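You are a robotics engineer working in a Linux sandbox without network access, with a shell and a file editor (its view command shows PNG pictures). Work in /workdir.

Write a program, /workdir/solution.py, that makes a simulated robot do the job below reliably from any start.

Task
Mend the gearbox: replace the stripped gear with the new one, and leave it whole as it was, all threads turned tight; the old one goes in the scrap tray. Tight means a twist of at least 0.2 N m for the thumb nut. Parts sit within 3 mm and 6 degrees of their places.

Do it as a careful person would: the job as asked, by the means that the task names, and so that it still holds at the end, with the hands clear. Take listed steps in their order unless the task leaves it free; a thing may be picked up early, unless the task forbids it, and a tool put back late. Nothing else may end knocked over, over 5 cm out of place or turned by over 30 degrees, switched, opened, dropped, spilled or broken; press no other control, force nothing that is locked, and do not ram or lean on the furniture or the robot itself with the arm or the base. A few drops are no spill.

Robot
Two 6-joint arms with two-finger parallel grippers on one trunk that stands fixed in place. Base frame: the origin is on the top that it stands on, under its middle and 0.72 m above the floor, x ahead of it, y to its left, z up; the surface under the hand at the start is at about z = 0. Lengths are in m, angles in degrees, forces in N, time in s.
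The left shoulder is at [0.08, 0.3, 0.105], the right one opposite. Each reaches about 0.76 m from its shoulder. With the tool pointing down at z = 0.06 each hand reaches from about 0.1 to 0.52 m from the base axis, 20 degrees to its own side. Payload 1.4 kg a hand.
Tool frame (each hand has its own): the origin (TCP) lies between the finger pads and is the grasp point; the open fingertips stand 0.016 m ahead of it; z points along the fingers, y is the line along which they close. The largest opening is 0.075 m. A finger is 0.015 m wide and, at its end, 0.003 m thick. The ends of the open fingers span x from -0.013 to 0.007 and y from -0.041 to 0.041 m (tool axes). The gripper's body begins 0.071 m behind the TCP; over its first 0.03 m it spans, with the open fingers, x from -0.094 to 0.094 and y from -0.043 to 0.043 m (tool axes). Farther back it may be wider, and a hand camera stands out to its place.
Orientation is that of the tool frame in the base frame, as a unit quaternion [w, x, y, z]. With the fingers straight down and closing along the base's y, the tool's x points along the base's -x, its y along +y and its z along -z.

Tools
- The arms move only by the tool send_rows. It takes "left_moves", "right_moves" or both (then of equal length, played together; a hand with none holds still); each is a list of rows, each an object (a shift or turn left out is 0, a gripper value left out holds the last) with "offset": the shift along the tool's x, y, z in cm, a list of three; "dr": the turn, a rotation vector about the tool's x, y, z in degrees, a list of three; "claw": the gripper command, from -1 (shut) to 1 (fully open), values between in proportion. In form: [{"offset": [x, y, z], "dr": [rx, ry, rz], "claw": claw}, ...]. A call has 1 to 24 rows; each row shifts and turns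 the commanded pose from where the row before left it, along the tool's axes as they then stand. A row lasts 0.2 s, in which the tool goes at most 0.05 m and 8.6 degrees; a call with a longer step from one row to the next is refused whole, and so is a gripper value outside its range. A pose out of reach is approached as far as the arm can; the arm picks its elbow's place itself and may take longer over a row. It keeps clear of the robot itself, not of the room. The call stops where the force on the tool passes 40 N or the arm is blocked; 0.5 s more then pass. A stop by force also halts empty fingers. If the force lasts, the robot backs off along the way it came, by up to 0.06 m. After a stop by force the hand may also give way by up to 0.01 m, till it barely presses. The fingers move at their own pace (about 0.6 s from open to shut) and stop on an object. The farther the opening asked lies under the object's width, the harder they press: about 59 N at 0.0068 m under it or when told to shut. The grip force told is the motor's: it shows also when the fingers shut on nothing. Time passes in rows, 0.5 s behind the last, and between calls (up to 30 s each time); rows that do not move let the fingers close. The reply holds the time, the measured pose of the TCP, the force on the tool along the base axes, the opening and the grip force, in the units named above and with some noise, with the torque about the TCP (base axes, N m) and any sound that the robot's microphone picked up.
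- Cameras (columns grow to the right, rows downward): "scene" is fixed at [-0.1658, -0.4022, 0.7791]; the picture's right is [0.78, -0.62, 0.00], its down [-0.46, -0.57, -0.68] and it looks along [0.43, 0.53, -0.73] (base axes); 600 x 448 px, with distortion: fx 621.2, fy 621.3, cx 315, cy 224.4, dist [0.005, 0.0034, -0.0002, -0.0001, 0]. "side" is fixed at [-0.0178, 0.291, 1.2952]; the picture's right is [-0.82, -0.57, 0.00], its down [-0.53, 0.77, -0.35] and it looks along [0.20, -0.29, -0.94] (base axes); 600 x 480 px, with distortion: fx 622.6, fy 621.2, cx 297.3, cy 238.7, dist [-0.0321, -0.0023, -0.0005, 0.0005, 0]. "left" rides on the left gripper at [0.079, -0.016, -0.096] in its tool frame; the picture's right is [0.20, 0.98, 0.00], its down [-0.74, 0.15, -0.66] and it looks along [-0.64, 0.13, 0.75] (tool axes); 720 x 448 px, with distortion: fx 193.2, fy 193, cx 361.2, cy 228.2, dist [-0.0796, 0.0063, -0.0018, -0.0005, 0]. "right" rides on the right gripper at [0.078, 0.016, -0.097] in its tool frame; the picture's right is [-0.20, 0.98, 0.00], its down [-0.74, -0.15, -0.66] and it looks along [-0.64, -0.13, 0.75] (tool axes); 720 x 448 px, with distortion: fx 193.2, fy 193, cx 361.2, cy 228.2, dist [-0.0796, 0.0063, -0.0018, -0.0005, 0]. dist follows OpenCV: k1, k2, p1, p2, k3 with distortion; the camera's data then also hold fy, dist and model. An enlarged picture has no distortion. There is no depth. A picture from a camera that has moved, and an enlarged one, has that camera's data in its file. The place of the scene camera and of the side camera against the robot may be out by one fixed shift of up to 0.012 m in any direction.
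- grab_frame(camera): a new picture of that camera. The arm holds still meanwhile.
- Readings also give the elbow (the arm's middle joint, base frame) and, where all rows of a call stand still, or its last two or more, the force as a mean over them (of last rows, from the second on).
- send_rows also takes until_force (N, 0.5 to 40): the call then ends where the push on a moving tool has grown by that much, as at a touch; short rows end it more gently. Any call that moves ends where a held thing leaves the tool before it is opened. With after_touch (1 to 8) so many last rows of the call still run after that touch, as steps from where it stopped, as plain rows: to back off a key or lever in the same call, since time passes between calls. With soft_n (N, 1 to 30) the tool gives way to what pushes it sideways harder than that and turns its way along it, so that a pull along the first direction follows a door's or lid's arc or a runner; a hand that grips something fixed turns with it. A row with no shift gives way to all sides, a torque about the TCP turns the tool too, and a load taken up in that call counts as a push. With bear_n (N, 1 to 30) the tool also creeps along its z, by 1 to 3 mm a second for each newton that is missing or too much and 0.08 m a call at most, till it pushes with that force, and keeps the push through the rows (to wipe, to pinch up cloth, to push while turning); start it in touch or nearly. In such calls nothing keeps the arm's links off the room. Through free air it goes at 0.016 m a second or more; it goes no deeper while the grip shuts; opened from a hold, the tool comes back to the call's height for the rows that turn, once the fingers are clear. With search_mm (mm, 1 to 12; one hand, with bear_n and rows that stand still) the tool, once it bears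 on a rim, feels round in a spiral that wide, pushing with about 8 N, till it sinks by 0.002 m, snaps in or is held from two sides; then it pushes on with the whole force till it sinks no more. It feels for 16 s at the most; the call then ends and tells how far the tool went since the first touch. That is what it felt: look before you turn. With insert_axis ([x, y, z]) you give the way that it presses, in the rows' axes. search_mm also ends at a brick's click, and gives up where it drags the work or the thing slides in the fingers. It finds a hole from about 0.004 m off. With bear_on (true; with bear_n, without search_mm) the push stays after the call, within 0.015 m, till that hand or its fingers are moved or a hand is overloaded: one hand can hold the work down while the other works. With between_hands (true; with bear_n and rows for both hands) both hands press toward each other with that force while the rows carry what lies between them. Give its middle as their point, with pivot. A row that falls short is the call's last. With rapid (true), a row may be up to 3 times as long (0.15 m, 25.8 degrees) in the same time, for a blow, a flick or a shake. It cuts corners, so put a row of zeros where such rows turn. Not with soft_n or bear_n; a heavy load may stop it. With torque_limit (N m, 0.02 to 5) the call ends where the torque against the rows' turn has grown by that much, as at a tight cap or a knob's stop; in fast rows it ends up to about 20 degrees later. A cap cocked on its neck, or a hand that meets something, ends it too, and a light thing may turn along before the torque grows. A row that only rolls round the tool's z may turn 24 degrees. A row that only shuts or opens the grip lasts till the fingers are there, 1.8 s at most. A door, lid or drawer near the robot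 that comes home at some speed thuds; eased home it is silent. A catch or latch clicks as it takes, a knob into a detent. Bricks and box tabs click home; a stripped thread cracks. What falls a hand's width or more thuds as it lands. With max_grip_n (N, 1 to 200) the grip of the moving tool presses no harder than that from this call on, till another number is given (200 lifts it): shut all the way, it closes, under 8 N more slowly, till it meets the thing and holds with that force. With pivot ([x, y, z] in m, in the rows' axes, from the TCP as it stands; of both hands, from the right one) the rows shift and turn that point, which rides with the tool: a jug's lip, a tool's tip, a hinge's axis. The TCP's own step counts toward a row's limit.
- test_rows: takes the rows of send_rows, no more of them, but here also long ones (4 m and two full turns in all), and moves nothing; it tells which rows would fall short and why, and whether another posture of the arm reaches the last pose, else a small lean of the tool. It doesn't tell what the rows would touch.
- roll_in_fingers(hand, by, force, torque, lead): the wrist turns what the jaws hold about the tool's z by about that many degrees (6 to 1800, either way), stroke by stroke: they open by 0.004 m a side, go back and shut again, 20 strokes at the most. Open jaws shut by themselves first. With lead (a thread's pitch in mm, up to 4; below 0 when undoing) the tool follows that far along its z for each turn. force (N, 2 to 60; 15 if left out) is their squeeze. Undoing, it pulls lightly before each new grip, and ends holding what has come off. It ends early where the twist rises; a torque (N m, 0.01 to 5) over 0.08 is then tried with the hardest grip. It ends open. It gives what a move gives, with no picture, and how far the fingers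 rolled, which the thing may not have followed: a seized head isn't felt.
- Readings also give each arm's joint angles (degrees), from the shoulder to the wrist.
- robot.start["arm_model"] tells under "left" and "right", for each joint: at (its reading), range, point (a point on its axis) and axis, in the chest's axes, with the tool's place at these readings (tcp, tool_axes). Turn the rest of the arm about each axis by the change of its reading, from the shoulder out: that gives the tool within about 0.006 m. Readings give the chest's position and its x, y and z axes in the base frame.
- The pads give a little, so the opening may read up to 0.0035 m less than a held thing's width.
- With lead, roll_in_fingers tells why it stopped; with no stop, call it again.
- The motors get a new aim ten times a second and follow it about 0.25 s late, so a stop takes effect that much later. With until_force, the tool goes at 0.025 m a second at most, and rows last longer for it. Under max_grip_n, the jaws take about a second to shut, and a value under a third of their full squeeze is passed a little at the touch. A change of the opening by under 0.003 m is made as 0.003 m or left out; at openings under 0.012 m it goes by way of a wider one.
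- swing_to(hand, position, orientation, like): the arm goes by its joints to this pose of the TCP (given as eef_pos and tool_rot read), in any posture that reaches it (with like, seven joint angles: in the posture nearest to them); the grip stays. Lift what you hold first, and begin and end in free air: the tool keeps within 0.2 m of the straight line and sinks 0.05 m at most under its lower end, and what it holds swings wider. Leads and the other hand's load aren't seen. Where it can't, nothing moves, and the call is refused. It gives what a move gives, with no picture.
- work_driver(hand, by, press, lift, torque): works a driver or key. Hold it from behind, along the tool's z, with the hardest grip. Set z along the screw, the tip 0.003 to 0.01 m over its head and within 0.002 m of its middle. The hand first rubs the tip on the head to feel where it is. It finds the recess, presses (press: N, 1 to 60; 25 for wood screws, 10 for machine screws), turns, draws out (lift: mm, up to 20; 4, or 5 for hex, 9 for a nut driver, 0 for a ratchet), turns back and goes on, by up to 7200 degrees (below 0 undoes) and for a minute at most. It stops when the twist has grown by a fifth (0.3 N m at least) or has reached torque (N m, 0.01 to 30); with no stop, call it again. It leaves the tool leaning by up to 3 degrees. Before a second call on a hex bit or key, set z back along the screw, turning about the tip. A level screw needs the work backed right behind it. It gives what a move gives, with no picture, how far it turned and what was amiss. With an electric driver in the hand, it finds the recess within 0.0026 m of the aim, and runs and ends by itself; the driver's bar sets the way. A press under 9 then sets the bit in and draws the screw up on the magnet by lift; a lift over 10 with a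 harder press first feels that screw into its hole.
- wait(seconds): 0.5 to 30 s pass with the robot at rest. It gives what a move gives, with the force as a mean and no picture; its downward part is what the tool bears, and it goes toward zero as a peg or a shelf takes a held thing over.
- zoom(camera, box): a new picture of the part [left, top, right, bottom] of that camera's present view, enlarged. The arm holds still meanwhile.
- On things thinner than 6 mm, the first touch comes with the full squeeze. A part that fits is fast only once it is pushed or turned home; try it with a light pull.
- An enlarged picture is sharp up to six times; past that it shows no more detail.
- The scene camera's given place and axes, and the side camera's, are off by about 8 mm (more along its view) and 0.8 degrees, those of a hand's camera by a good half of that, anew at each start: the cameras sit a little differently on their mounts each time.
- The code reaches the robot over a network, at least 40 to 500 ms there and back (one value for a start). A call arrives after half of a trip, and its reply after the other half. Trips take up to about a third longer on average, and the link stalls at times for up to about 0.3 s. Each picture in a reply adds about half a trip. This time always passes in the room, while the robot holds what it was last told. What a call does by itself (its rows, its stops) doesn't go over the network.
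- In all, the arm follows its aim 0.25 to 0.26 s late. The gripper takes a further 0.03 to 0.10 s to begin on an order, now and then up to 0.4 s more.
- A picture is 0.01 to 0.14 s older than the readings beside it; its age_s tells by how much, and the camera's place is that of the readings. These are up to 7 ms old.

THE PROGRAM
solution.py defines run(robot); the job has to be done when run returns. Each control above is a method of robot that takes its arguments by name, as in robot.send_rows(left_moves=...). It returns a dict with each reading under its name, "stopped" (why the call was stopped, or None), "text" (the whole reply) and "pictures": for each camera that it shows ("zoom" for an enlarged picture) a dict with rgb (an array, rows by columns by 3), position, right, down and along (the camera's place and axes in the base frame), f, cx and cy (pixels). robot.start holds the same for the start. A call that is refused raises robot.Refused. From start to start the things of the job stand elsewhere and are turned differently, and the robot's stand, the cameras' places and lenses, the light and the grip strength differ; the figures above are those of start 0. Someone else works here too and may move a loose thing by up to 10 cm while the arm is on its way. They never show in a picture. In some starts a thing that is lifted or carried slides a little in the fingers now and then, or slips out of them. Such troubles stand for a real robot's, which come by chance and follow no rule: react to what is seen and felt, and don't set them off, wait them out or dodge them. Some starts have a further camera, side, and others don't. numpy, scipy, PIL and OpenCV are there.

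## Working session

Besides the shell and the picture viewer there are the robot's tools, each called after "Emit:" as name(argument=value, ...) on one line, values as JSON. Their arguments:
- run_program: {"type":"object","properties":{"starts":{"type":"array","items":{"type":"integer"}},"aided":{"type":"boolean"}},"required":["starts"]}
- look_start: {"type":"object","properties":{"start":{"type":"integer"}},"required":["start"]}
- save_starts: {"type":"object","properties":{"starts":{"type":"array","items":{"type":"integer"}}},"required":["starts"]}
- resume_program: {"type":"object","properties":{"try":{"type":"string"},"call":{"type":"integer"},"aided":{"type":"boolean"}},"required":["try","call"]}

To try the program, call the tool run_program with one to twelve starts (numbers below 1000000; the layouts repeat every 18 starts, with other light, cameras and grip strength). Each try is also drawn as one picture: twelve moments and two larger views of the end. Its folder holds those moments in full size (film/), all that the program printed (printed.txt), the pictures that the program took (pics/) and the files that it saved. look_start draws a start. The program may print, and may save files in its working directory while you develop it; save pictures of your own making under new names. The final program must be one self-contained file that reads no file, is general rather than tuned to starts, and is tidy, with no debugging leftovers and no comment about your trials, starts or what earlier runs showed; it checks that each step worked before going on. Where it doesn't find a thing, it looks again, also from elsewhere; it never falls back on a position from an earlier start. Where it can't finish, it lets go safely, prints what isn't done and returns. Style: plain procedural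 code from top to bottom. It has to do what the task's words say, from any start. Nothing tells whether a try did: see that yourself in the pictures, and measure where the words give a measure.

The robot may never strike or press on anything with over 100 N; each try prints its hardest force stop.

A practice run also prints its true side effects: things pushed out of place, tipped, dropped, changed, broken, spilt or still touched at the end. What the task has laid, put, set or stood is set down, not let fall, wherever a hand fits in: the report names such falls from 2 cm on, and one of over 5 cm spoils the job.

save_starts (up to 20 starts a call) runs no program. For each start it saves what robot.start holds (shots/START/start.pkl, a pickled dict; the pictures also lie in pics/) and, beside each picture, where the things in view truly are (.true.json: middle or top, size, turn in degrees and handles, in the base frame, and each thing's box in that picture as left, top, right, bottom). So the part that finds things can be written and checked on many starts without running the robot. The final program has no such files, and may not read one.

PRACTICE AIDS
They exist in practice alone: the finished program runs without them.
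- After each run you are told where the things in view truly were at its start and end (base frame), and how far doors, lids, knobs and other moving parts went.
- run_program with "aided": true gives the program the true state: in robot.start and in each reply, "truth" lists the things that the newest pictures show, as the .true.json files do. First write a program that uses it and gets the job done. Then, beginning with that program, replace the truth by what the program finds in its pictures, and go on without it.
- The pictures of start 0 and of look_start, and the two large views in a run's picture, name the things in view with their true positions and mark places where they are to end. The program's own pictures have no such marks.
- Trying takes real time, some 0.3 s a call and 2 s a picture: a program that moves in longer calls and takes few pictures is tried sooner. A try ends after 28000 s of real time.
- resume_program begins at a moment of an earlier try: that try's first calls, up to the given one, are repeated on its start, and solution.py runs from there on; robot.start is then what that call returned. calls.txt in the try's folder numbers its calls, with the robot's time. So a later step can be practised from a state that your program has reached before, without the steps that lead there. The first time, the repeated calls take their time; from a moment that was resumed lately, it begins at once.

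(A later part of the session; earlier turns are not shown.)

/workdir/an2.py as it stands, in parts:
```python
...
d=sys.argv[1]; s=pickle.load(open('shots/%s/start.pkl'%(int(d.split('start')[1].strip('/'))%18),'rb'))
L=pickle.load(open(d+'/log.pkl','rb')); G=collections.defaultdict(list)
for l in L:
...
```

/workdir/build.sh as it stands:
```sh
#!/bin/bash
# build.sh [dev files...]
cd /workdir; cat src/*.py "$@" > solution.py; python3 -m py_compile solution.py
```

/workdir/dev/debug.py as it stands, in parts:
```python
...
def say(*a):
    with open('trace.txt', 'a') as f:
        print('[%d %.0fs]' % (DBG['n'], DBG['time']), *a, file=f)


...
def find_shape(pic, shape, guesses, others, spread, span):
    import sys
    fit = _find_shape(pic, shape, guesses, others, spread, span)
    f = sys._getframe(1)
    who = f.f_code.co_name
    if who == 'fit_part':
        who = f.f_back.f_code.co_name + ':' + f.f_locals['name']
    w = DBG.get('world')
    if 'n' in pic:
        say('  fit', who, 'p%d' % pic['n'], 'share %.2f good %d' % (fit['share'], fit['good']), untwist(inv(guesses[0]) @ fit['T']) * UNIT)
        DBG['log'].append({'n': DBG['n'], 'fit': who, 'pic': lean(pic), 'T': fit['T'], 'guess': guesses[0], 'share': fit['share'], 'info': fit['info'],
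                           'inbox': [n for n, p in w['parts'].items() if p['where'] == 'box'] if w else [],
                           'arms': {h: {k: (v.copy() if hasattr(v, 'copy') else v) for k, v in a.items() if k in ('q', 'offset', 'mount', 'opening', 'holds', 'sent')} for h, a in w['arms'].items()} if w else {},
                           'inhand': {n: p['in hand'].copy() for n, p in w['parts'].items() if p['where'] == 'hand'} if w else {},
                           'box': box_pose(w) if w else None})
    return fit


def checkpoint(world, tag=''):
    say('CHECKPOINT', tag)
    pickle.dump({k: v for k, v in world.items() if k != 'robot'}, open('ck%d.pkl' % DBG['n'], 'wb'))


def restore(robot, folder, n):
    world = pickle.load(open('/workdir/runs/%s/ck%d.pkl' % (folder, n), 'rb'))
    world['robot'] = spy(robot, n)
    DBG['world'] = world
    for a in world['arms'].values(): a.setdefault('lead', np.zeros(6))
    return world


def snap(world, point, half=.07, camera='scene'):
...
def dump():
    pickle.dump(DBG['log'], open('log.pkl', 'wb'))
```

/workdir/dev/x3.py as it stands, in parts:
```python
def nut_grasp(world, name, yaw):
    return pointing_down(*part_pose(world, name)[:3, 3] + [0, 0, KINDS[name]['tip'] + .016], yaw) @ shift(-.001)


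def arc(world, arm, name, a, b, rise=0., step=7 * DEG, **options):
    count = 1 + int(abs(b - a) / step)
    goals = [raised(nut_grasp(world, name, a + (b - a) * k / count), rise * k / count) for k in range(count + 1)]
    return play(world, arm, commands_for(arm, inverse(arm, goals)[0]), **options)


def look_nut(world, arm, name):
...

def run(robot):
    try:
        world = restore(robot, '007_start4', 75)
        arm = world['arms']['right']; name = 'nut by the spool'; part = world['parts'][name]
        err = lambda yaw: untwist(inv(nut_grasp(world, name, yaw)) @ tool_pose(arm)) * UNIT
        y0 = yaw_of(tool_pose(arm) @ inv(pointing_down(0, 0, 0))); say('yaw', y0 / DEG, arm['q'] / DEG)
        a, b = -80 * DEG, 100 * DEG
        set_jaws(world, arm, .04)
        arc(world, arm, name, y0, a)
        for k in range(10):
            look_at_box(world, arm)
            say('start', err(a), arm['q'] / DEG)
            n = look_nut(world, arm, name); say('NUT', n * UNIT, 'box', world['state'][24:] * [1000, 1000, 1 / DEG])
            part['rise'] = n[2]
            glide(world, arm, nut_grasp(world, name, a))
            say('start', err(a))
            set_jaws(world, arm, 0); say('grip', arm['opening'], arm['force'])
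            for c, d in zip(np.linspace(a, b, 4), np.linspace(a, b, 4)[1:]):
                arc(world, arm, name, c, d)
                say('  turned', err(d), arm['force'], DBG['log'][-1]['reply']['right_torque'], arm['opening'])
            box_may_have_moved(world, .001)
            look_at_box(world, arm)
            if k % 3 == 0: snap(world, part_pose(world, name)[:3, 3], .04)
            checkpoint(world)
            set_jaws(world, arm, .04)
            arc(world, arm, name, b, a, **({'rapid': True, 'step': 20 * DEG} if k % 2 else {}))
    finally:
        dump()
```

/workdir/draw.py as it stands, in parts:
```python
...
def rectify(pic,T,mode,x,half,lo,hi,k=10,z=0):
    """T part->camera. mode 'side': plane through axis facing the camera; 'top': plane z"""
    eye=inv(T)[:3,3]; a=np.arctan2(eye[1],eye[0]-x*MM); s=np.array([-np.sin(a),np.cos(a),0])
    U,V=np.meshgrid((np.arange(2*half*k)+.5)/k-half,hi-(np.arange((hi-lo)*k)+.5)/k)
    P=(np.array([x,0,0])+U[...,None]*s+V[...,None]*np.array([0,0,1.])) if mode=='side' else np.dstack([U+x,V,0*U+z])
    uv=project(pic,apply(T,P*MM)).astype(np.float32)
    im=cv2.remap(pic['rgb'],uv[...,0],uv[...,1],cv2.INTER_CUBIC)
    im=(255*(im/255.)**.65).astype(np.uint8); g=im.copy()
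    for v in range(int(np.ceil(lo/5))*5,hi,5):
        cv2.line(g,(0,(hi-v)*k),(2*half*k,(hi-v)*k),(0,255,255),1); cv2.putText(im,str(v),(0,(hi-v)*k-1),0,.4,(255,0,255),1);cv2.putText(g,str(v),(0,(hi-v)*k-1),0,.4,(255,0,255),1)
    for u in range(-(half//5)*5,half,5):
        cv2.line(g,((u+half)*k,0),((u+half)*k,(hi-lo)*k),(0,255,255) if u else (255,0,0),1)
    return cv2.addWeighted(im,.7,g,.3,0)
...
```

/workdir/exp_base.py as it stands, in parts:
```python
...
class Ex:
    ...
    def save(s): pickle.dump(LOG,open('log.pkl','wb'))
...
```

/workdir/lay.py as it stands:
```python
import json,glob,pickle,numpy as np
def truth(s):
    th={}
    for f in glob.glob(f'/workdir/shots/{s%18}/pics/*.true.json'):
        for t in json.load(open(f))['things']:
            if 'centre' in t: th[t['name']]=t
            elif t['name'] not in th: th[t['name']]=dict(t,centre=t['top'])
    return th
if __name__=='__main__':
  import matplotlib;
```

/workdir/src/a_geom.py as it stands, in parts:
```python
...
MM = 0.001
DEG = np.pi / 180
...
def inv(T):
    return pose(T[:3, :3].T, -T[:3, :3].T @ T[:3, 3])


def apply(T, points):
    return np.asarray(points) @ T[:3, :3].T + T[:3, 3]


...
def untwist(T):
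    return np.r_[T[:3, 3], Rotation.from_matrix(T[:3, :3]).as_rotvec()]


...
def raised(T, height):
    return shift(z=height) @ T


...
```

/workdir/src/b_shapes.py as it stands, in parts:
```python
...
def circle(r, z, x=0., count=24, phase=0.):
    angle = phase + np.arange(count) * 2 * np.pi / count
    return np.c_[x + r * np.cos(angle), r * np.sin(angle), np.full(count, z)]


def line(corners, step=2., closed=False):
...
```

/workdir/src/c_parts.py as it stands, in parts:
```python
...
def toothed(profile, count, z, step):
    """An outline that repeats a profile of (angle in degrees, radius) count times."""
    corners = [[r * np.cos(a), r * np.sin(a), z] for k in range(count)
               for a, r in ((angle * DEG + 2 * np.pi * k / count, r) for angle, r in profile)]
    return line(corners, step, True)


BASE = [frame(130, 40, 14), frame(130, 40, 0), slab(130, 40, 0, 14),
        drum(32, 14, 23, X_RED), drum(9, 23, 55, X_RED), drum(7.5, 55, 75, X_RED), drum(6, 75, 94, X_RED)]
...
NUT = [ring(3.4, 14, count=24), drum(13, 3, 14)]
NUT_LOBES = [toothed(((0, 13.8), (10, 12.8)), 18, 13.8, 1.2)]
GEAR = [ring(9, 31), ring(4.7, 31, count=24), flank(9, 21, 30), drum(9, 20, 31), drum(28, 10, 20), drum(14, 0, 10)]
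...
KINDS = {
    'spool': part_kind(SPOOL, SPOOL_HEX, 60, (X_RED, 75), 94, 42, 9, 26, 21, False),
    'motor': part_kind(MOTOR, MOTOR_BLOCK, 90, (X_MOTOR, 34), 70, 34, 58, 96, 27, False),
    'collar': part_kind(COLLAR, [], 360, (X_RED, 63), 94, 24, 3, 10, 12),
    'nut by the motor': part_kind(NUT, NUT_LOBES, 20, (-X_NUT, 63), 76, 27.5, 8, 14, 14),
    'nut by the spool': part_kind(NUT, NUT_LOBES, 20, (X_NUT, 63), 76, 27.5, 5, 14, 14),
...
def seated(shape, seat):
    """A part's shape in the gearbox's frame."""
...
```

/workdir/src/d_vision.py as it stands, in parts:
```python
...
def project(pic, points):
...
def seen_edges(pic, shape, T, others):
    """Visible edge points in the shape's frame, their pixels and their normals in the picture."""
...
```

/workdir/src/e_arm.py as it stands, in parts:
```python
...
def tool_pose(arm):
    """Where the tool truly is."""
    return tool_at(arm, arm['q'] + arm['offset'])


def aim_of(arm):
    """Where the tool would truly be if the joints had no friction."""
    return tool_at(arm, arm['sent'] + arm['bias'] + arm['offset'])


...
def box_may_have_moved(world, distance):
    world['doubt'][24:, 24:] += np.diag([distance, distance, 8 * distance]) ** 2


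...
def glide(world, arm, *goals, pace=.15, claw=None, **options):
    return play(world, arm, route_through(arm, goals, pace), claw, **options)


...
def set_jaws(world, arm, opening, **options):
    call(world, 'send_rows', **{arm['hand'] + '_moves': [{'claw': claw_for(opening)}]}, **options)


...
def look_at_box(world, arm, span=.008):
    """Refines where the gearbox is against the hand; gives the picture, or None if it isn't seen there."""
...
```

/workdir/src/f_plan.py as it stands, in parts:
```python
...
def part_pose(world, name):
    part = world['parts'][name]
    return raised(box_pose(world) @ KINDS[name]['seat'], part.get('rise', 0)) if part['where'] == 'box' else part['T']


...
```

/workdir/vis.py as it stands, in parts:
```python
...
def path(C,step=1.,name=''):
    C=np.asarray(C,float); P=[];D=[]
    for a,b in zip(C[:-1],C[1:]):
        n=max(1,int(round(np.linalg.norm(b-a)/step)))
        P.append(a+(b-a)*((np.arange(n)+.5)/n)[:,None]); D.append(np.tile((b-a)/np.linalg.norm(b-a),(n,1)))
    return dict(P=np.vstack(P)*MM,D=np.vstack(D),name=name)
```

```bash
cd /workdir; R=$(ls -d runs/* | tail -1); echo $R; grep -v -e CHECKP -e 'zoom ' $R/trace.txt | cut -c1-200
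```

```text
runs/009_start4
[75 0s] yaw 13.426791053304001 [  5.51   9.52 101.85  65.03  89.89  -6.9 ]
[78 128s]   fit look_at_box p78 share 0.83 good 252 [-0.98  1.27 -0.41 -0.33 -0.46 -0.25]
[78 128s] start [-1.44  0.9   0.32 -0.42  0.33 -0.25] [ -5.31   2.62 111.15  62.83  89.48  75.8 ]
[79 128s]   fit look_nut:nut by the spool p79 share 0.38 good 36 [ 0.39  0.23  1.05 -0.06  0.08  0.86]
[79 128s] NUT [ 0.39  0.23  1.05 -0.06  0.08  0.86] box [ 306.35 -172.64  -76.61]
[80 130s] start [ 0.23  0.59  1.62 -0.02  0.02  0.06]
[81 131s] grip 0.0266 [-1.2 -0.5  0. ]
[82 133s]   turned [ 0.21  0.65  0.31 -0.02 -0.03  0.6 ] [-0.9  0.4  0.1] [-0.29, 0.17, -0.11] 0.0266
[83 136s]   turned [-0.64 -0.22 -0.85 -0.15 -0.09  0.33] [1.5 0.3 2. ] [0.1, -0.13, -0.05] 0.0266
[84 139s]   turned [ 0.16 -0.22 -1.55  0.39 -0.2   0.1 ] [ 3.2 -2.  -0.5] [0.23, 0.36, -0.08] 0.0266
[85 139s]   fit look_at_box p85 share 0.77 good 270 [ 0.21  0.41 -0.46  0.13 -0.53  0.17]
[86 139s]   snap scene
[90 148s]   fit look_at_box p90 share 0.85 good 203 [ 1.13  0.94 -0.32 -0.28 -0.44 -0.19]
[90 148s] start [-3.25 -0.46  0.97  0.01 -0.35 -0.64] [ -5.1    2.68 110.75  63.38  90.58  75.71]
[91 148s]   fit look_nut:nut by the spool p91 share 0.37 good 35 [ 0.19  0.23  0.78 -0.05  0.08  5.17]
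[91 148s] NUT [ 0.19  0.23  1.83 -0.05  0.08  5.17] box [ 306.13 -172.14  -76.47]
[92 150s] start [-2.74 -0.04  0.06  0.19 -0.32 -0.16]
[93 151s] grip 0.0263 [-1.5  0.   0.2]
[94 154s]   turned [-2.14 -0.07 -0.35 -0.08 -0.51  0.37] [-0.8 -1.1  1.5] [-0.07, 0.19, -0.08] 0.0263
[95 156s]   turned [-2.11 -0.99 -1.26 -0.11 -0.63  0.21] [ 1.  -0.8  1.3] [0.08, -0.22, -0.08] 0.0263
[96 159s]   turned [-1.   -0.8  -1.63  0.02 -0.79  0.1 ] [4.3 1.6 3.5] [0.0, 0.42, -0.09] 0.0263
[97 159s]   fit look_at_box p97 share 0.77 good 275 [ 1.18  0.38 -0.68 -0.36 -0.17  0.08]
[100 164s]   fit look_at_box p100 share 0.86 good 260 [ 0.56 -0.73 -0.39 -0.13 -0.35 -0.22]
[100 164s] start [-0.31  1.02  0.86  0.07  0.46  0.02] [ -4.9    3.16 110.25  63.8   89.79  76.5 ]
[101 164s]   fit look_nut:nut by the spool p101 share 0.32 good 31 [ 0.14  0.17  0.62 -0.09  0.09  4.24]
[101 164s] NUT [ 0.14  0.17  2.45 -0.09  0.09  4.24] box [ 307.39 -171.81  -76.5 ]
[102 166s] start [-0.94 -0.32  0.6   0.    0.13  0.03]
[103 167s] grip 0.0263 [ 1.2 -0.1  0.2]
[104 170s]   turned [ 0.78 -0.41  0.66 -0.01  0.32  0.26] [-3.3 -0.1 -0.6] [-0.11, 0.0, -0.08] 0.0263
[105 173s]   turned [ 0.72 -0.14 -0.06 -0.2   0.22  0.1 ] [-1.  -0.9  0. ] [0.04, -0.22, -0.06] 0.0263
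[106 175s]   turned [ 0.68  0.06 -0.33 -0.31 -0.1  -0.08] [ 2.1 -0.2  0.3] [-0.06, -0.16, -0.04] 0.0263
[107 175s]   fit look_at_box p107 share 0.75 good 265 [ 0.36 -1.24 -0.52 -0.42 -0.03  0.38]
[111 184s]   fit look_at_box p111 share 0.87 good 264 [ 0.68 -0.41 -0.27 -0.04 -0.36 -0.33]
[111 184s] start [ 0.89  1.06  0.79  0.38  0.54 -0.57] [ -4.63   3.56 109.68  64.32  89.81  76.09]
[112 184s]   fit look_nut:nut by the spool p112 share 0.34 good 32 [ 0.17  0.1   0.43 -0.1   0.1   4.26]
[112 184s] NUT [ 0.17  0.1   2.88 -0.1   0.1   4.26] box [ 308.14 -171.53  -76.57]
[113 186s] start [-0.38  0.38  0.37  0.32  0.12 -0.27]
[114 187s] grip 0.0266 [2.9 0.2 0.9]
[115 190s]   turned [ 1.67 -0.46  0.04  0.24  0.74 -0.25] [-3.3  0.7  0.2] [-0.08, 0.02, -0.05] 0.0266
[116 193s]   turned [ 1.36  0.2  -0.79 -0.29  0.5   0.12] [2.6 1.9 0.6] [-0.34, -0.16, -0.09] 0.0266
[117 195s]   turned [ 1.15  0.12 -1.33 -0.24  0.15  0.1 ] [ 5.5 -1.6  1.2] [0.22, 0.28, -0.03] 0.0263
[118 195s]   fit look_at_box p118 share 0.74 good 261 [-0.19 -1.05  0.04 -0.35  0.08  0.35]
[119 195s]   snap scene
[122 200s]   fit look_at_box p122 share 0.87 good 266 [ 0.69 -0.33 -0.16  0.03 -0.35 -0.35]
[122 200s] start [ 0.53  2.02 -0.45 -0.12  0.62 -0.22] [ -4.78   3.26 109.58  64.22  89.58  76.09]
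[123 200s]   fit look_nut:nut by the spool p123 share 0.35 good 33 [ 0.19  0.12  0.44 -0.09  0.08  3.94]
[123 200s] NUT [ 0.19  0.12  3.32 -0.09  0.08  3.94] box [ 308.8  -171.23  -76.73]
[124 202s] start [-0.18  1.6   0.36  0.    0.34 -0.23]
[125 203s] grip 0.0263 [ 3.3 -0.2  0.2]
[126 206s]   turned [ 1.4  -0.24  0.1   0.14  0.45 -0.19] [-3.   0.4 -0.1] [-0.13, 0.24, -0.09] 0.0263
[127 209s]   turned [ 1.07  0.21 -0.53 -0.33  0.54 -0.02] [4.7 1.5 2. ] [-0.1, 0.09, -0.08] 0.0263
[128 212s]   turned [ 1.27  0.24 -1.08 -0.1   0.14 -0.46] [ 4.7 -0.1  3.2] [0.04, 0.34, -0.04] 0.0263
[129 212s]   fit look_at_box p129 share 0.75 good 264 [ 0.32 -1.09 -0.47 -0.27 -0.09  0.36]
[133 220s]   fit look_at_box p133 share 0.85 good 257 [ 0.83  0.09 -0.39 -0.07 -0.3  -0.33]
[133 220s] start [-0.49  0.91  0.4   0.    0.16 -0.53] [ -4.72   3.25 109.66  64.2   90.1   75.8 ]
[134 220s]   fit look_nut:nut by the spool p134 share 0.38 good 36 [0.32 0.08 0.32 0.02 0.07 4.61]
[134 220s] NUT [0.32 0.08 3.65 0.02 0.07 4.61] box [ 309.17 -171.06  -76.72]
[135 222s] start [-1.65  1.06 -0.2  -0.15 -0.3  -0.01]
[136 223s] grip 0.0263 [ 1.5 -0.1  0. ]
[137 226s]   turned [-0.63  0.19 -0.36  0.09 -0.   -0.37] [-1.  -0.6 -0.2] [0.11, -0.15, -0.08] 0.0263
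[138 229s]   turned [-0.59  0.11 -0.91 -0.1  -0.06 -0.62] [3.3 0.7 2.8] [-0.03, 0.27, -0.06] 0.0263
[139 232s]   turned [-0.2   0.19 -1.51 -0.05 -0.19 -0.82] [ 5.4 -0.4  2.1] [0.04, 0.38, -0.05] 0.0263
[140 232s]   fit look_at_box p140 share 0.75 good 266 [ 0.55 -1.13 -0.02 -0.14 -0.05  0.47]
[143 236s]   fit look_at_box p143 share 0.86 good 212 [ 0.72  0.55 -0.27 -0.07 -0.37 -0.3 ]
[143 236s] start [ 0.3  -0.69  0.35 -0.01  0.47 -0.68] [ -4.79   3.01 109.82  64.31  89.82  75.59]
[144 236s]   fit look_nut:nut by the spool p144 share 0.38 good 36 [0.47 0.06 0.25 0.01 0.1  5.29]
[144 236s] NUT [0.47 0.06 3.9  0.01 0.1  5.29] box [ 309.46 -171.07  -76.55]
[145 238s] start [-0.07 -0.71  0.91  0.1   0.13 -0.27]
[146 240s] grip 0.0263 [1.2 0.9 0.7]
[147 243s]   turned [ 0.7  -0.21  1.    0.1   0.15 -0.6 ] [-0.2 -0.4  0.6] [0.17, -0.13, -0.06] 0.0263
[148 245s]   turned [ 0.44  0.36  0.08 -0.16  0.45 -0.11] [ 4.8 -1.   0.9] [0.08, -0.15, -0.07] 0.0263
[149 248s]   turned [ 0.56  0.32 -0.29 -0.41  0.19 -0.46] [2.3 1.4 0.9] [-0.1, -0.31, -0.08] 0.0263
[150 248s]   fit look_at_box p150 share 0.74 good 261 [ 0.47 -1.19 -0.67 -0.33 -0.23  0.28]
[151 248s]   snap scene
[155 257s]   fit look_at_box p155 share 0.85 good 261 [ 1.19 -0.03 -0.08 -0.02 -0.39 -0.16]
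[155 257s] start [-1.68  0.55 -0.13  0.15 -0.19 -0.74] [ -4.67   3.36 109.1   64.65  90.58  75.5 ]
[156 257s]   fit look_nut:nut by the spool p156 share 0.40 good 38 [ 0.53 -0.    0.2   0.03  0.12  5.51]
[156 257s] NUT [ 0.53 -0.    4.1   0.03  0.12  5.51] box [ 309.76 -170.8   -76.54]
[157 259s] start [-2.37  0.39 -0.64  0.02 -0.25 -0.5 ]
[158 260s] grip 0.0263 [ 2.5  0.6 -0.6]
[159 263s]   turned [-0.04 -0.28 -0.54  0.01  0.1  -0.45] [-5.1  0.4  0.2] [-0.01, -0.28, -0.04] 0.0263
[160 266s]   turned [ 0.1   0.18 -1.52 -0.16 -0.11 -0.55] [5.3 2.2 2.7] [-0.14, 0.35, -0.04] 0.0263
[161 268s]   turned [-0.48  1.06 -1.92 -0.01 -0.23 -0.59] [4.  0.  2.2] [0.04, 0.4, -0.06] 0.0263
[162 268s]   fit look_at_box p162 share 0.77 good 273 [ 0.32 -1.38 -0.49 -0.14 -0.15  0.18]
[165 273s]   fit look_at_box p165 share 0.85 good 258 [ 0.94  0.77  0.01 -0.1  -0.23 -0.36]
[165 273s] start [-0.66  0.89  0.83 -0.07  0.2  -1.07] [ -4.69   3.35 109.37  64.31  90.1   75.4 ]
[166 273s]   fit look_nut:nut by the spool p166 share 0.39 good 37 [ 0.46  0.02  0.63 -0.    0.11  5.03]
[166 273s] NUT [ 0.46  0.02  4.73 -0.    0.11  5.03] box [ 309.48 -170.85  -76.47]
[167 275s] start [-1.49  0.68  0.74 -0.13  0.08 -0.72]
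[168 276s] grip 0.0263 [ 0.8  0.7 -0.1]
[169 279s]   turned [ 0.39 -0.32  0.84 -0.17  0.4  -0.28] [-2.2 -0.7  0.4] [0.02, 0.07, -0.06] 0.0263
[170 281s]   turned [ 0.36 -0.18  0.07 -0.16 -0.07 -0.79] [ 4.7 -0.4  2.6] [0.05, 0.26, -0.03] 0.0263
[171 284s]   turned [ 0.83 -0.24 -0.44 -0.2  -0.04 -0.49] [3.  0.  1.5] [0.14, 0.22, -0.06] 0.0263
[172 284s]   fit look_at_box p172 share 0.75 good 267 [ 0.62 -0.89 -0.53 -0.32 -0.11  0.45]
[176 293s]   fit look_at_box p176 share 0.85 good 262 [ 1.02 -0.18 -0.43 -0.05 -0.37 -0.08]
[176 293s] start [-1.26  0.79 -0.31 -0.03 -0.03 -0.98] [ -4.62   3.44 108.85  64.72  90.41  75.29]
[177 293s]   fit look_nut:nut by the spool p177 share 0.40 good 38 [0.44 0.01 0.52 0.01 0.13 5.34]
[177 293s] NUT [0.44 0.01 5.25 0.01 0.13 5.34] box [ 310.13 -170.72  -76.33]
[178 294s] start [-2.01  0.8   0.2  -0.03 -0.   -0.59]
[179 296s] grip 0.0263 [ 1.4 -0.2  0.2]
[180 299s]   turned [ 0.18 -0.35  0.37 -0.13  0.06 -0.43] [-2.3  1.3  0.2] [-0.25, 0.02, -0.08] 0.0263
[181 301s]   turned [ 0.12  0.11 -0.52 -0.14  0.02 -0.74] [2.  0.  0.3] [-0.06, -0.02, -0.09] 0.0263
[182 304s]   turned [-0.2   0.6  -1.07 -0.2  -0.29 -0.6 ] [ 1.  -0.1  1.9] [-0.02, -0.07, -0.04] 0.0263
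[183 304s]   fit look_at_box p183 share 0.77 good 273 [ 0.15 -1.02 -0.45 -0.28 -0.06  0.14]
[184 304s]   snap scene
```

```bash
cd /workdir && cat > show.py <<'E'
"""show.py run n... : overlays of logged fits (with the current models)"""
import sys,glob,pickle
exec(''.join(open(f).read() for f in sorted(glob.glob('/workdir/src/*.py'))))
from PIL import Image
np.set_printoptions(precision=2,suppress=True,linewidth=200)
UNIT=np.array([1000]*3+[1/DEG]*3)
def rundir(r): return glob.glob('/workdir/runs/%s*'%r)[0]
def fits(r):
    d=rundir(r); out=[]
    for e in pickle.load(open(d+'/log.pkl','rb')):
        if 'fit' in e: e['dir']=d; out.append(e)
    return out
def getpic(e):
    p=dict(e['pic']); p['rgb']=np.array(Image.open(e['dir']+'/'+p['file'])); return p
def shape_of(e):
    if 'shape' in e: return e['shape']
    if ':' in e['fit']:
        k=KINDS[e['fit'].split(':')[1]]; return k['body']+k['detail']
    s=list(BASE)
    for n in e['inbox']: s+=seated(KINDS[n]['body'],KINDS[n]['seat'])
    return s
def overlay(pic,items,others=[],k=1,gamma=1):
    im=cv2.resize(pic['rgb'],None,fx=k,fy=k,interpolation=cv2.INTER_CUBIC).copy()
    im=(255*(im/255.)**gamma).astype(np.uint8)
    for (shape,T),c in zip(items,[(255,0,255),(0,255,255),(255,255,0),(0,255,0)]*3):
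        for u in seen_edges(pic,shape,T,others)[1]: cv2.circle(im,tuple(np.round(((u+.5)*k-.5)*16).astype(int).tolist()),14,c,-1,cv2.LINE_AA,4)
    return im
def sheet(ims,cols,fn='/workdir/v/m.png',scale=1):
    W=max(i.shape[1] for i in ims);H=max(i.shape[0] for i in ims); rows=(len(ims)+cols-1)//cols
    M=np.zeros((H*rows,W*cols,3),np.uint8)
    for k,i in enumerate(ims): M[(k//cols)*H:(k//cols)*H+i.shape[0],(k%cols)*W:(k%cols)*W+i.shape[1]]=i
    if scale!=1: M=cv2.resize(M,None,fx=scale,fy=scale,interpolation=cv2.INTER_AREA)
    Image.fromarray(M).save(fn)
def rectify(pic,T,mode,x,half,lo,hi,k=10,z=0,grid=5):
    """T part->camera. mode 'side': plane through axis facing the camera; 'top': plane z"""
    eye=inv(T)[:3,3]; a=np.arctan2(eye[1],eye[0]-x*MM); s=np.array([-np.sin(a),np.cos(a),0])
    U,V=np.meshgrid((np.arange(2*half*k)+.5)/k-half,hi-(np.arange((hi-lo)*k)+.5)/k)
    P=(np.array([x,0,0])+U[...,None]*s+V[...,None]*np.array([0,0,1.])) if mode=='side' else np.dstack([U+x,V,0*U+z])
    uv=project(pic,apply(T,P*MM)).astype(np.float32)
    im=cv2.remap(pic['rgb'],uv[...,0],uv[...,1],cv2.INTER_CUBIC)
    im=(255*(im/255.)**.65).astype(np.uint8); g=im.copy()
    for v in range(int(np.ceil(lo/grid))*grid,hi,grid):
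        cv2.line(g,(0,(hi-v)*k),(2*half*k,(hi-v)*k),(0,255,255),1); cv2.putText(im,str(v),(0,(hi-v)*k-1),0,.4,(255,0,255),1);cv2.putText(g,str(v),(0,(hi-v)*k-1),0,.4,(255,0,255),1)
    for u in range(-(half//grid)*grid,half,grid):
        cv2.line(g,((u+half)*k,0),((u+half)*k,(hi-lo)*k),(0,255,255) if u else (255,0,0),1)
    return cv2.addWeighted(im,.75,g,.25,0)
if __name__=='__main__':
    F=fits(sys.argv[1]); ims=[]
    for n in sys.argv[2:]:
        es=[e for e in F if e['pic']['n']==int(n)]
        if es:
            last={e['fit']:e for e in es}
            ims.append(overlay(getpic(es[0]),[(shape_of(e),e['T']) for e in last.values()],gamma=.8))
        else: ims.append(np.array(Image.open(rundir(sys.argv[1])+'/p%04d.png'%int(n))))
        cv2.putText(ims[-1],n,(3,14),0,.5,(255,255,255),1)
    sheet(ims,2 if len(ims)>1 else 1)
E
python3 - <<'E'
exec(open('/workdir/show.py').read().split("if __name__")[0])
F=fits('009'); ims=[]
for e in F:
    if e['pic']['n'] in (79,177):
        p=getpic(e); ims+=[overlay(p,[(shape_of(e),e['T'])]), rectify(p,e['T'],'top',0,18,-18,18,12,14)]
ims.append(np.array(Image.open(rundir('009')+'/p0184.png')))
e=[e for e in F if e['pic']['n']==183][0]; ims.append(overlay(getpic(e),[(shape_of(e),e['T'])]))
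sheet(ims,2)
E
```

```text
(no output)
```

View /workdir/v/m.png

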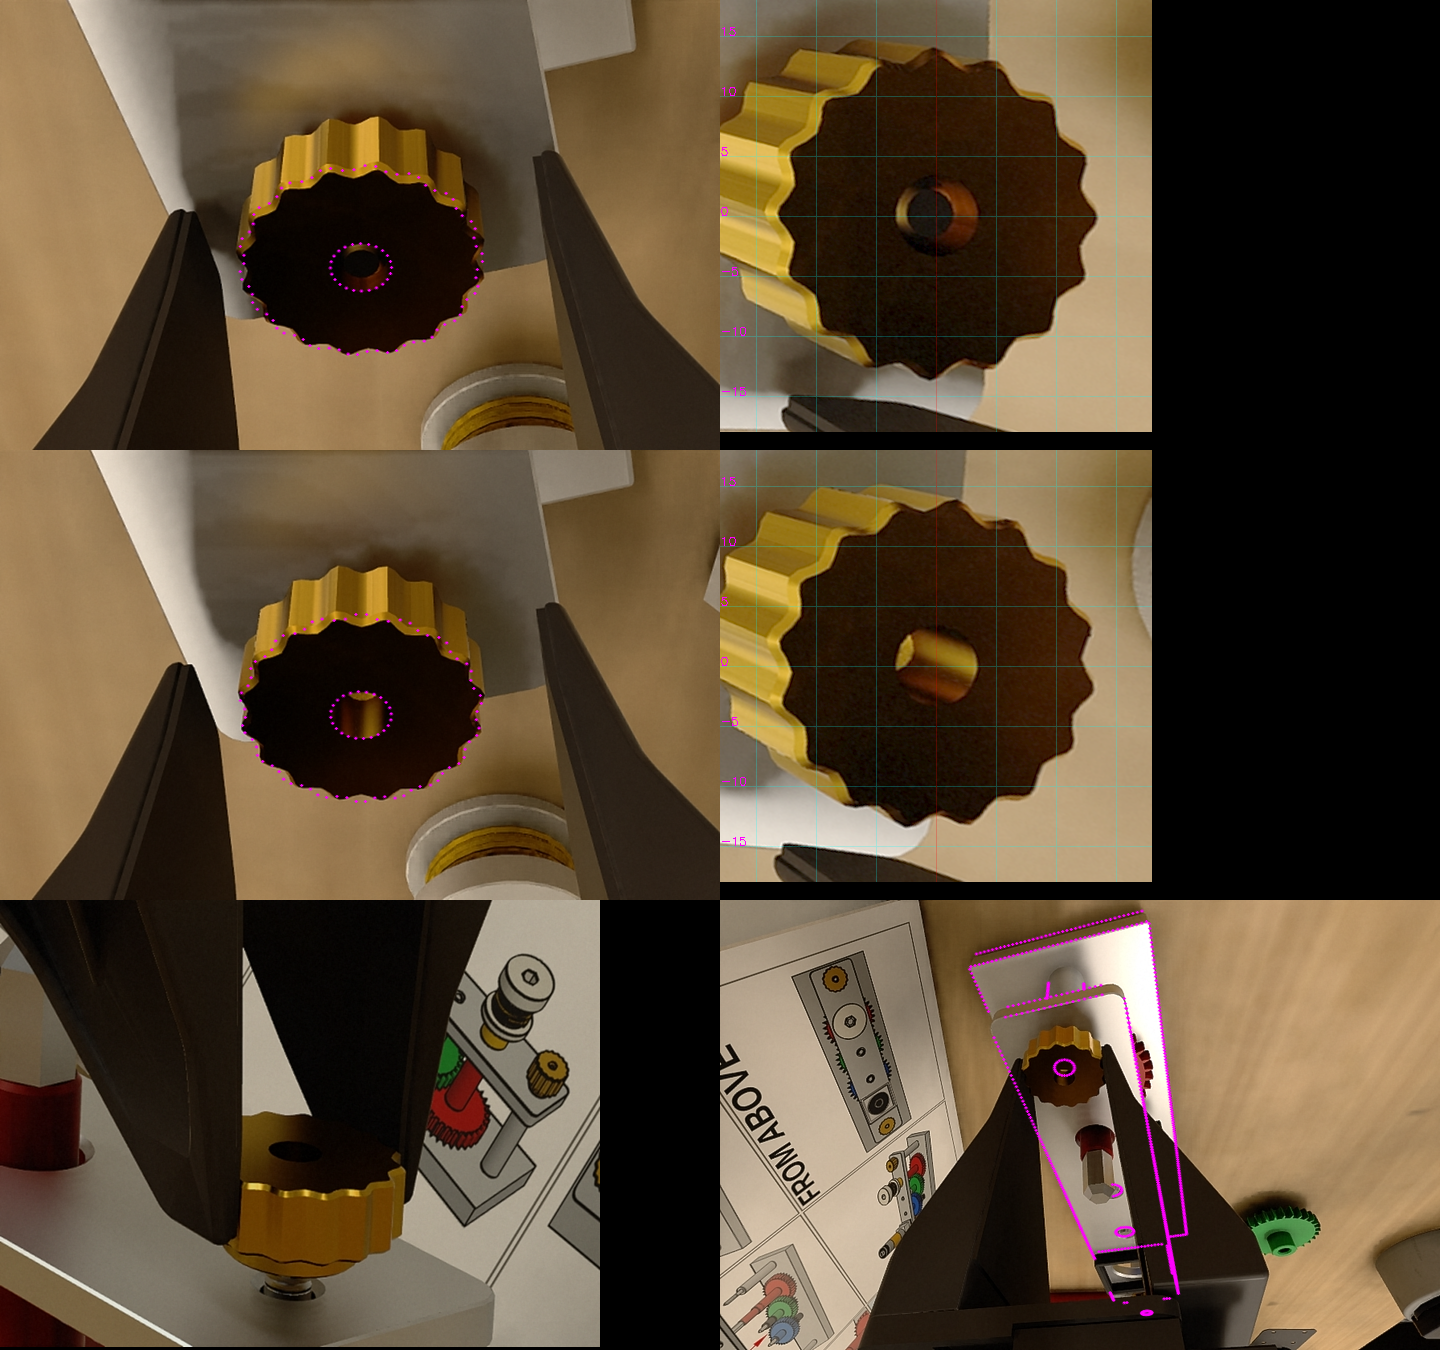

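```bash
cd /workdir
python3 - <<'E'
p='/workdir/src/c_parts.py'; s=open(p).read()
s=s.replace("toothed(((0, 13.8), (10, 12.8)), 18, 13.8, 1.2)","toothed(((0, 13.3), (7, 12.3), (15.5, 12.3)), 16, 14, 1.2)").replace("NUT_LOBES, 20,","NUT_LOBES, 22.5,")
open(p,'w').write(s)
p='/workdir/dev/debug.py'; s=open(p).read()
s=s.replace("'fit': who, 'pic'","'fit': who, 'shape': [f for f in shape], 'pic'")
open(p,'w').write(s)
p='/workdir/dev/x3.py'; s=open(p).read()
open('/workdir/dev/rough.py','a').write(s[:s.index('def run(')])
E
cat > dev/x4.py <<'E'


def run(robot):
    try:
        world = restore(robot, '009_start4', 184)
        arm = world['arms']['right']; name = 'nut by the spool'; part = world['parts'][name]
        err = lambda yaw: untwist(inv(nut_grasp(world, name, yaw)) @ tool_pose(arm)) * UNIT
        a, b = -110 * DEG, 110 * DEG
        part['rise'] = .005
        set_jaws(world, arm, .04)
        arc(world, arm, name, 100 * DEG, a, rapid=True, step=22 * DEG)
        for k in range(17):
            look_at_box(world, arm)
            n = look_nut(world, arm, name); say('NUT', n * UNIT, part['rise'] * 1000, 'box', world['state'][24:] * [1000, 1000, 1 / DEG], 'start', err(a))
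            set_jaws(world, arm, 0)
            arc(world, arm, name, a, b, (b - a) / 2 / np.pi * MM, rapid=True, step=22 * DEG)
            part['rise'] += (b - a) / 2 / np.pi * MM
            say('  turned', err(b), arm['force'], arm['opening'])
            checkpoint(world)
            box_may_have_moved(world, .001)
            z = tool_pose(arm)[2, 3]; A = aim_of(arm)
            glide(world, arm, raised(A, .005), pace=.02)
            up = tool_pose(arm)[2, 3] - z
            say('  pulled', up * 1000, arm['force'])
            if k % 3 == 0 or up > .003: snap(world, part_pose(world, name)[:3, 3], .04)
            if up > .003:
                glide(world, arm, raised(A, .012), pace=.02)
                say('  pulled more', (tool_pose(arm)[2, 3] - z) * 1000, arm['force'])
                snap(world, part_pose(world, name)[:3, 3], .04)
                if tool_pose(arm)[2, 3] - z > .009: break
            glide(world, arm, A, pace=.02)
            set_jaws(world, arm, .04)
            arc(world, arm, name, b, a, rapid=True, step=22 * DEG)
        checkpoint(world, 'end')
    finally:
        dump()
E
./build.sh dev/debug.py dev/rough.py dev/x4.py
```

```text
(no output)
```

Emit:
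resume_program(try="009_start4", call=184)

```text
start 4: the program ran to its end; ended at 330 s after 19 calls; force stops 0; side effects: winch nut1 is still touched; picture: runs/010_start4/film.png
truly, at the start (base frame, m): gearbox base middle [0.316, -0.17, 0.038], turned -76.0 degrees; output gear middle [0.331, -0.228, 0.054], turned -76.0 degrees; spacer middle [0.31, -0.146, 0.019], turned -76.0 degrees; gear middle [0.176, -0.063, 0.016], turned 59.0 degrees; blue gear middle [0.31, -0.146, 0.04], turned -76.0 degrees; pillar middle [0.289, -0.061, 0.035], turned -76.0 degrees; pillar middle [0.344, -0.279, 0.035], turned -76.0 degrees; gearbox cover middle [0.316, -0.17, 0.063], turned -76.0 degrees; shaft collar middle [0.331, -0.228, 0.068], turned -76.0 degrees; thumb nut middle [0.289, -0.061, 0.07], turned -76.0 degrees; thumb nut middle [0.344, -0.279, 0.07], turned -76.0 degrees; winch motor middle [0.3, -0.105, 0.082], turned -76.0 degrees; spool middle [0.331, -0.228, 0.088], turned -76.0 degrees; stripped gear middle [0.321, -0.187, 0.03], turned -76.0 degrees; scrap tray top [0.324, 0.16, 0.004], turned -87.0 degrees; scrap tray middle [0.324, 0.16, 0.015], turned -87.0 degrees
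truly, at the end (base frame, m): gearbox base middle [0.318, -0.17, 0.038], turned -75.0 degrees; output gear middle [0.333, -0.228, 0.054], turned -75.0 degrees; spacer middle [0.311, -0.146, 0.019], turned -75.0 degrees; gear middle [0.176, -0.063, 0.016], turned 59.0 degrees; blue gear middle [0.311, -0.146, 0.04], turned -75.0 degrees; pillar middle [0.289, -0.062, 0.035], turned -75.0 degrees; pillar middle [0.346, -0.279, 0.035], turned -75.0 degrees; gearbox cover middle [0.318, -0.17, 0.063], turned -75.0 degrees; shaft collar middle [0.307, -0.42, 0.005], turned 0.0 degrees; thumb nut middle [0.289, -0.062, 0.07], turned -75.0 degrees; thumb nut middle [0.348, -0.278, 0.088], turned 1.0 degrees; winch motor middle [0.236, -0.468, 0.048], turned -8.0 degrees; spool middle [0.376, -0.388, 0.013], turned -34.0 degrees; stripped gear middle [0.322, -0.187, 0.03], turned -75.0 degrees; scrap tray top [0.324, 0.16, 0.004], turned -87.0 degrees; leaflet middle [0.515, -0.109, 0.133], turned -93.0 degrees
```

```bash
cd /workdir; R=$(ls -d runs/* | tail -1); echo $R; grep -v -e 'CHECKPOINT $' -e 'zoom ' -e ' fit ' $R/trace.txt | cut -c1-200
```

```text
runs/010_start4
[188 309s] NUT [ 0.56  0.6   6.37 -0.08  0.11 -4.03] 5.0 box [ 310.94 -170.05  -76.38] start [ 0.19  0.73 -0.47  0.23  0.31 -0.79]
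[190 315s]   turned [ 2.52  1.31 -0.77 -0.4   0.76 -0.55] [-1.4 -1.5 -1.1] 0.0266
[191 316s]   pulled 0.4696111675002307 [-2.5 -2.2 -7.4]
[192 316s]   snap scene
[197 322s] NUT [ 0.62  0.61  6.76  0.01  0.2  13.51] 5.611111111111111 box [ 311.01 -170.09  -76.38] start [ 0.9   0.04 -0.54 -0.07  0.32 -1.07]
[199 327s]   turned [ 2.91  1.13 -0.88 -0.24  0.88 -0.92] [1.  0.1 0.7] 0.027
[200 328s]   pulled 4.901234011179256 [-0.9 -1.3 -2.4]
[201 328s]   snap scene
[202 330s]   pulled more 11.517673122314179 [ 0.7  1.1 -2.2]
[203 330s]   snap scene
[203 330s] CHECKPOINT end
```

```bash
cd /workdir
python3 - <<'E'
import glob
from PIL import Image
M=Image.new('RGB',(400*4,299*5))
for s in range(18):
    f=glob.glob(f'/workdir/shots/{s}/pics/*scene.png')[0]
    M.paste(Image.open(f).resize((400,299)),(s%4*400,s//4*299))
M.save('/workdir/v/m.png')
E
python3 - <<'E'
import sys; sys.path.insert(0,'/workdir')
import json,glob
exec(open('/workdir/lay.py').read().split("if __name__")[0])
for s in range(18):
    t=truth(s); f=lambda n:'%s(%.2f,%.2f,%d)'%(n[:4],*t[n]['centre'][:2],t[n].get('turn',t[n].get('yaw',0))) if n in t else n+'?'
    print(s,*[f(n) for n in ('gearbox base','gear','scrap tray','leaflet')],[n for n in t if n not in ('gearbox base','gear','scrap tray','leaflet','output gear','spacer','blue gear','pillar','gearbox cover','shaft collar','thumb nut','winch motor','spool','stripped gear')])
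print(t['gear'])
E
```

```text
0 gear(0.40,-0.01,-88) gear(0.24,-0.18,-100) scra(0.24,0.15,137) leaf(0.59,-0.15,-95) []
1 gear(0.23,0.22,-129) gear(0.33,-0.01,-3) scra(0.27,0.51,-87) leaf(0.52,0.27,-84) []
2 gear(0.18,0.05,-92) gear(0.39,-0.15,-153) scra(0.38,0.04,-138) leaf(0.60,-0.10,-95) []
3 gear(0.25,-0.05,-108) gear(0.33,-0.25,177) scra(0.32,0.26,-87) leaf(0.57,-0.05,-86) []
4 gear(0.32,-0.17,-76) gear(0.18,-0.06,59) scra(0.32,0.16,-87) leaflet? []
5 gear(0.21,0.02,-143) gear(0.26,-0.28,-46) scra(0.27,0.31,-87) leaf(0.47,0.01,-86) []
6 gear(0.20,-0.04,-80) gear(0.26,-0.25,-114) scra(0.32,0.26,-87) leaf(0.55,0.02,-89) []
7 gear(0.23,0.00,-119) gear(0.24,-0.27,-180) scra(0.32,0.26,-87) leaf(0.55,-0.11,-81) []
8 gear(0.36,0.04,-134) gear(0.19,-0.18,-138) scra(0.25,0.31,4) leaflet? []
9 gear(0.26,-0.04,-118) gear(0.43,-0.31,-48) scra(0.32,0.26,-87) leaflet? []
10 gear(0.20,-0.01,-109) gear(0.28,-0.21,152) scra(0.32,0.26,-87) leaf(0.53,-0.20,-109) []
11 gear(0.32,0.01,-109) gear(0.35,-0.27,147) scra(0.32,0.26,-87) leaf(0.55,-0.00,-82) []
12 gear(0.33,-0.10,-85) gear(0.16,-0.22,-127) scra(0.27,0.21,-87) leaf(0.54,-0.01,-97) []
13 gear(0.27,0.03,-121) gear(0.22,-0.22,25) scra(0.27,0.31,-87) leaf(0.50,-0.15,-91) []
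14 gear(0.38,-0.17,-104) gear(0.23,-0.08,77) scra(0.32,0.26,-87) leaf(0.60,-0.03,-93) []
15 gear(0.30,0.21,-50) gear(0.30,-0.03,21) scra(0.27,0.56,-87) leaf(0.56,0.15,-94) []
16 gear(0.26,0.07,-55) gear(0.38,-0.30,-47) scra(0.32,0.36,-87) leaf(0.55,0.08,-93) []
17 gear(0.31,0.29,-128) gear(0.25,-0.06,-104) scra(0.27,0.51,-87) leaf(0.56,0.08,-93) []
{'name': 'gear', 'centre': [0.253, -0.063, 0.016], 'size': [0.064, 0.064, 0.031], 'yaw': -104.0, 'tilt': 0, 'foot_top_z': [0.0, 0.031]}
```

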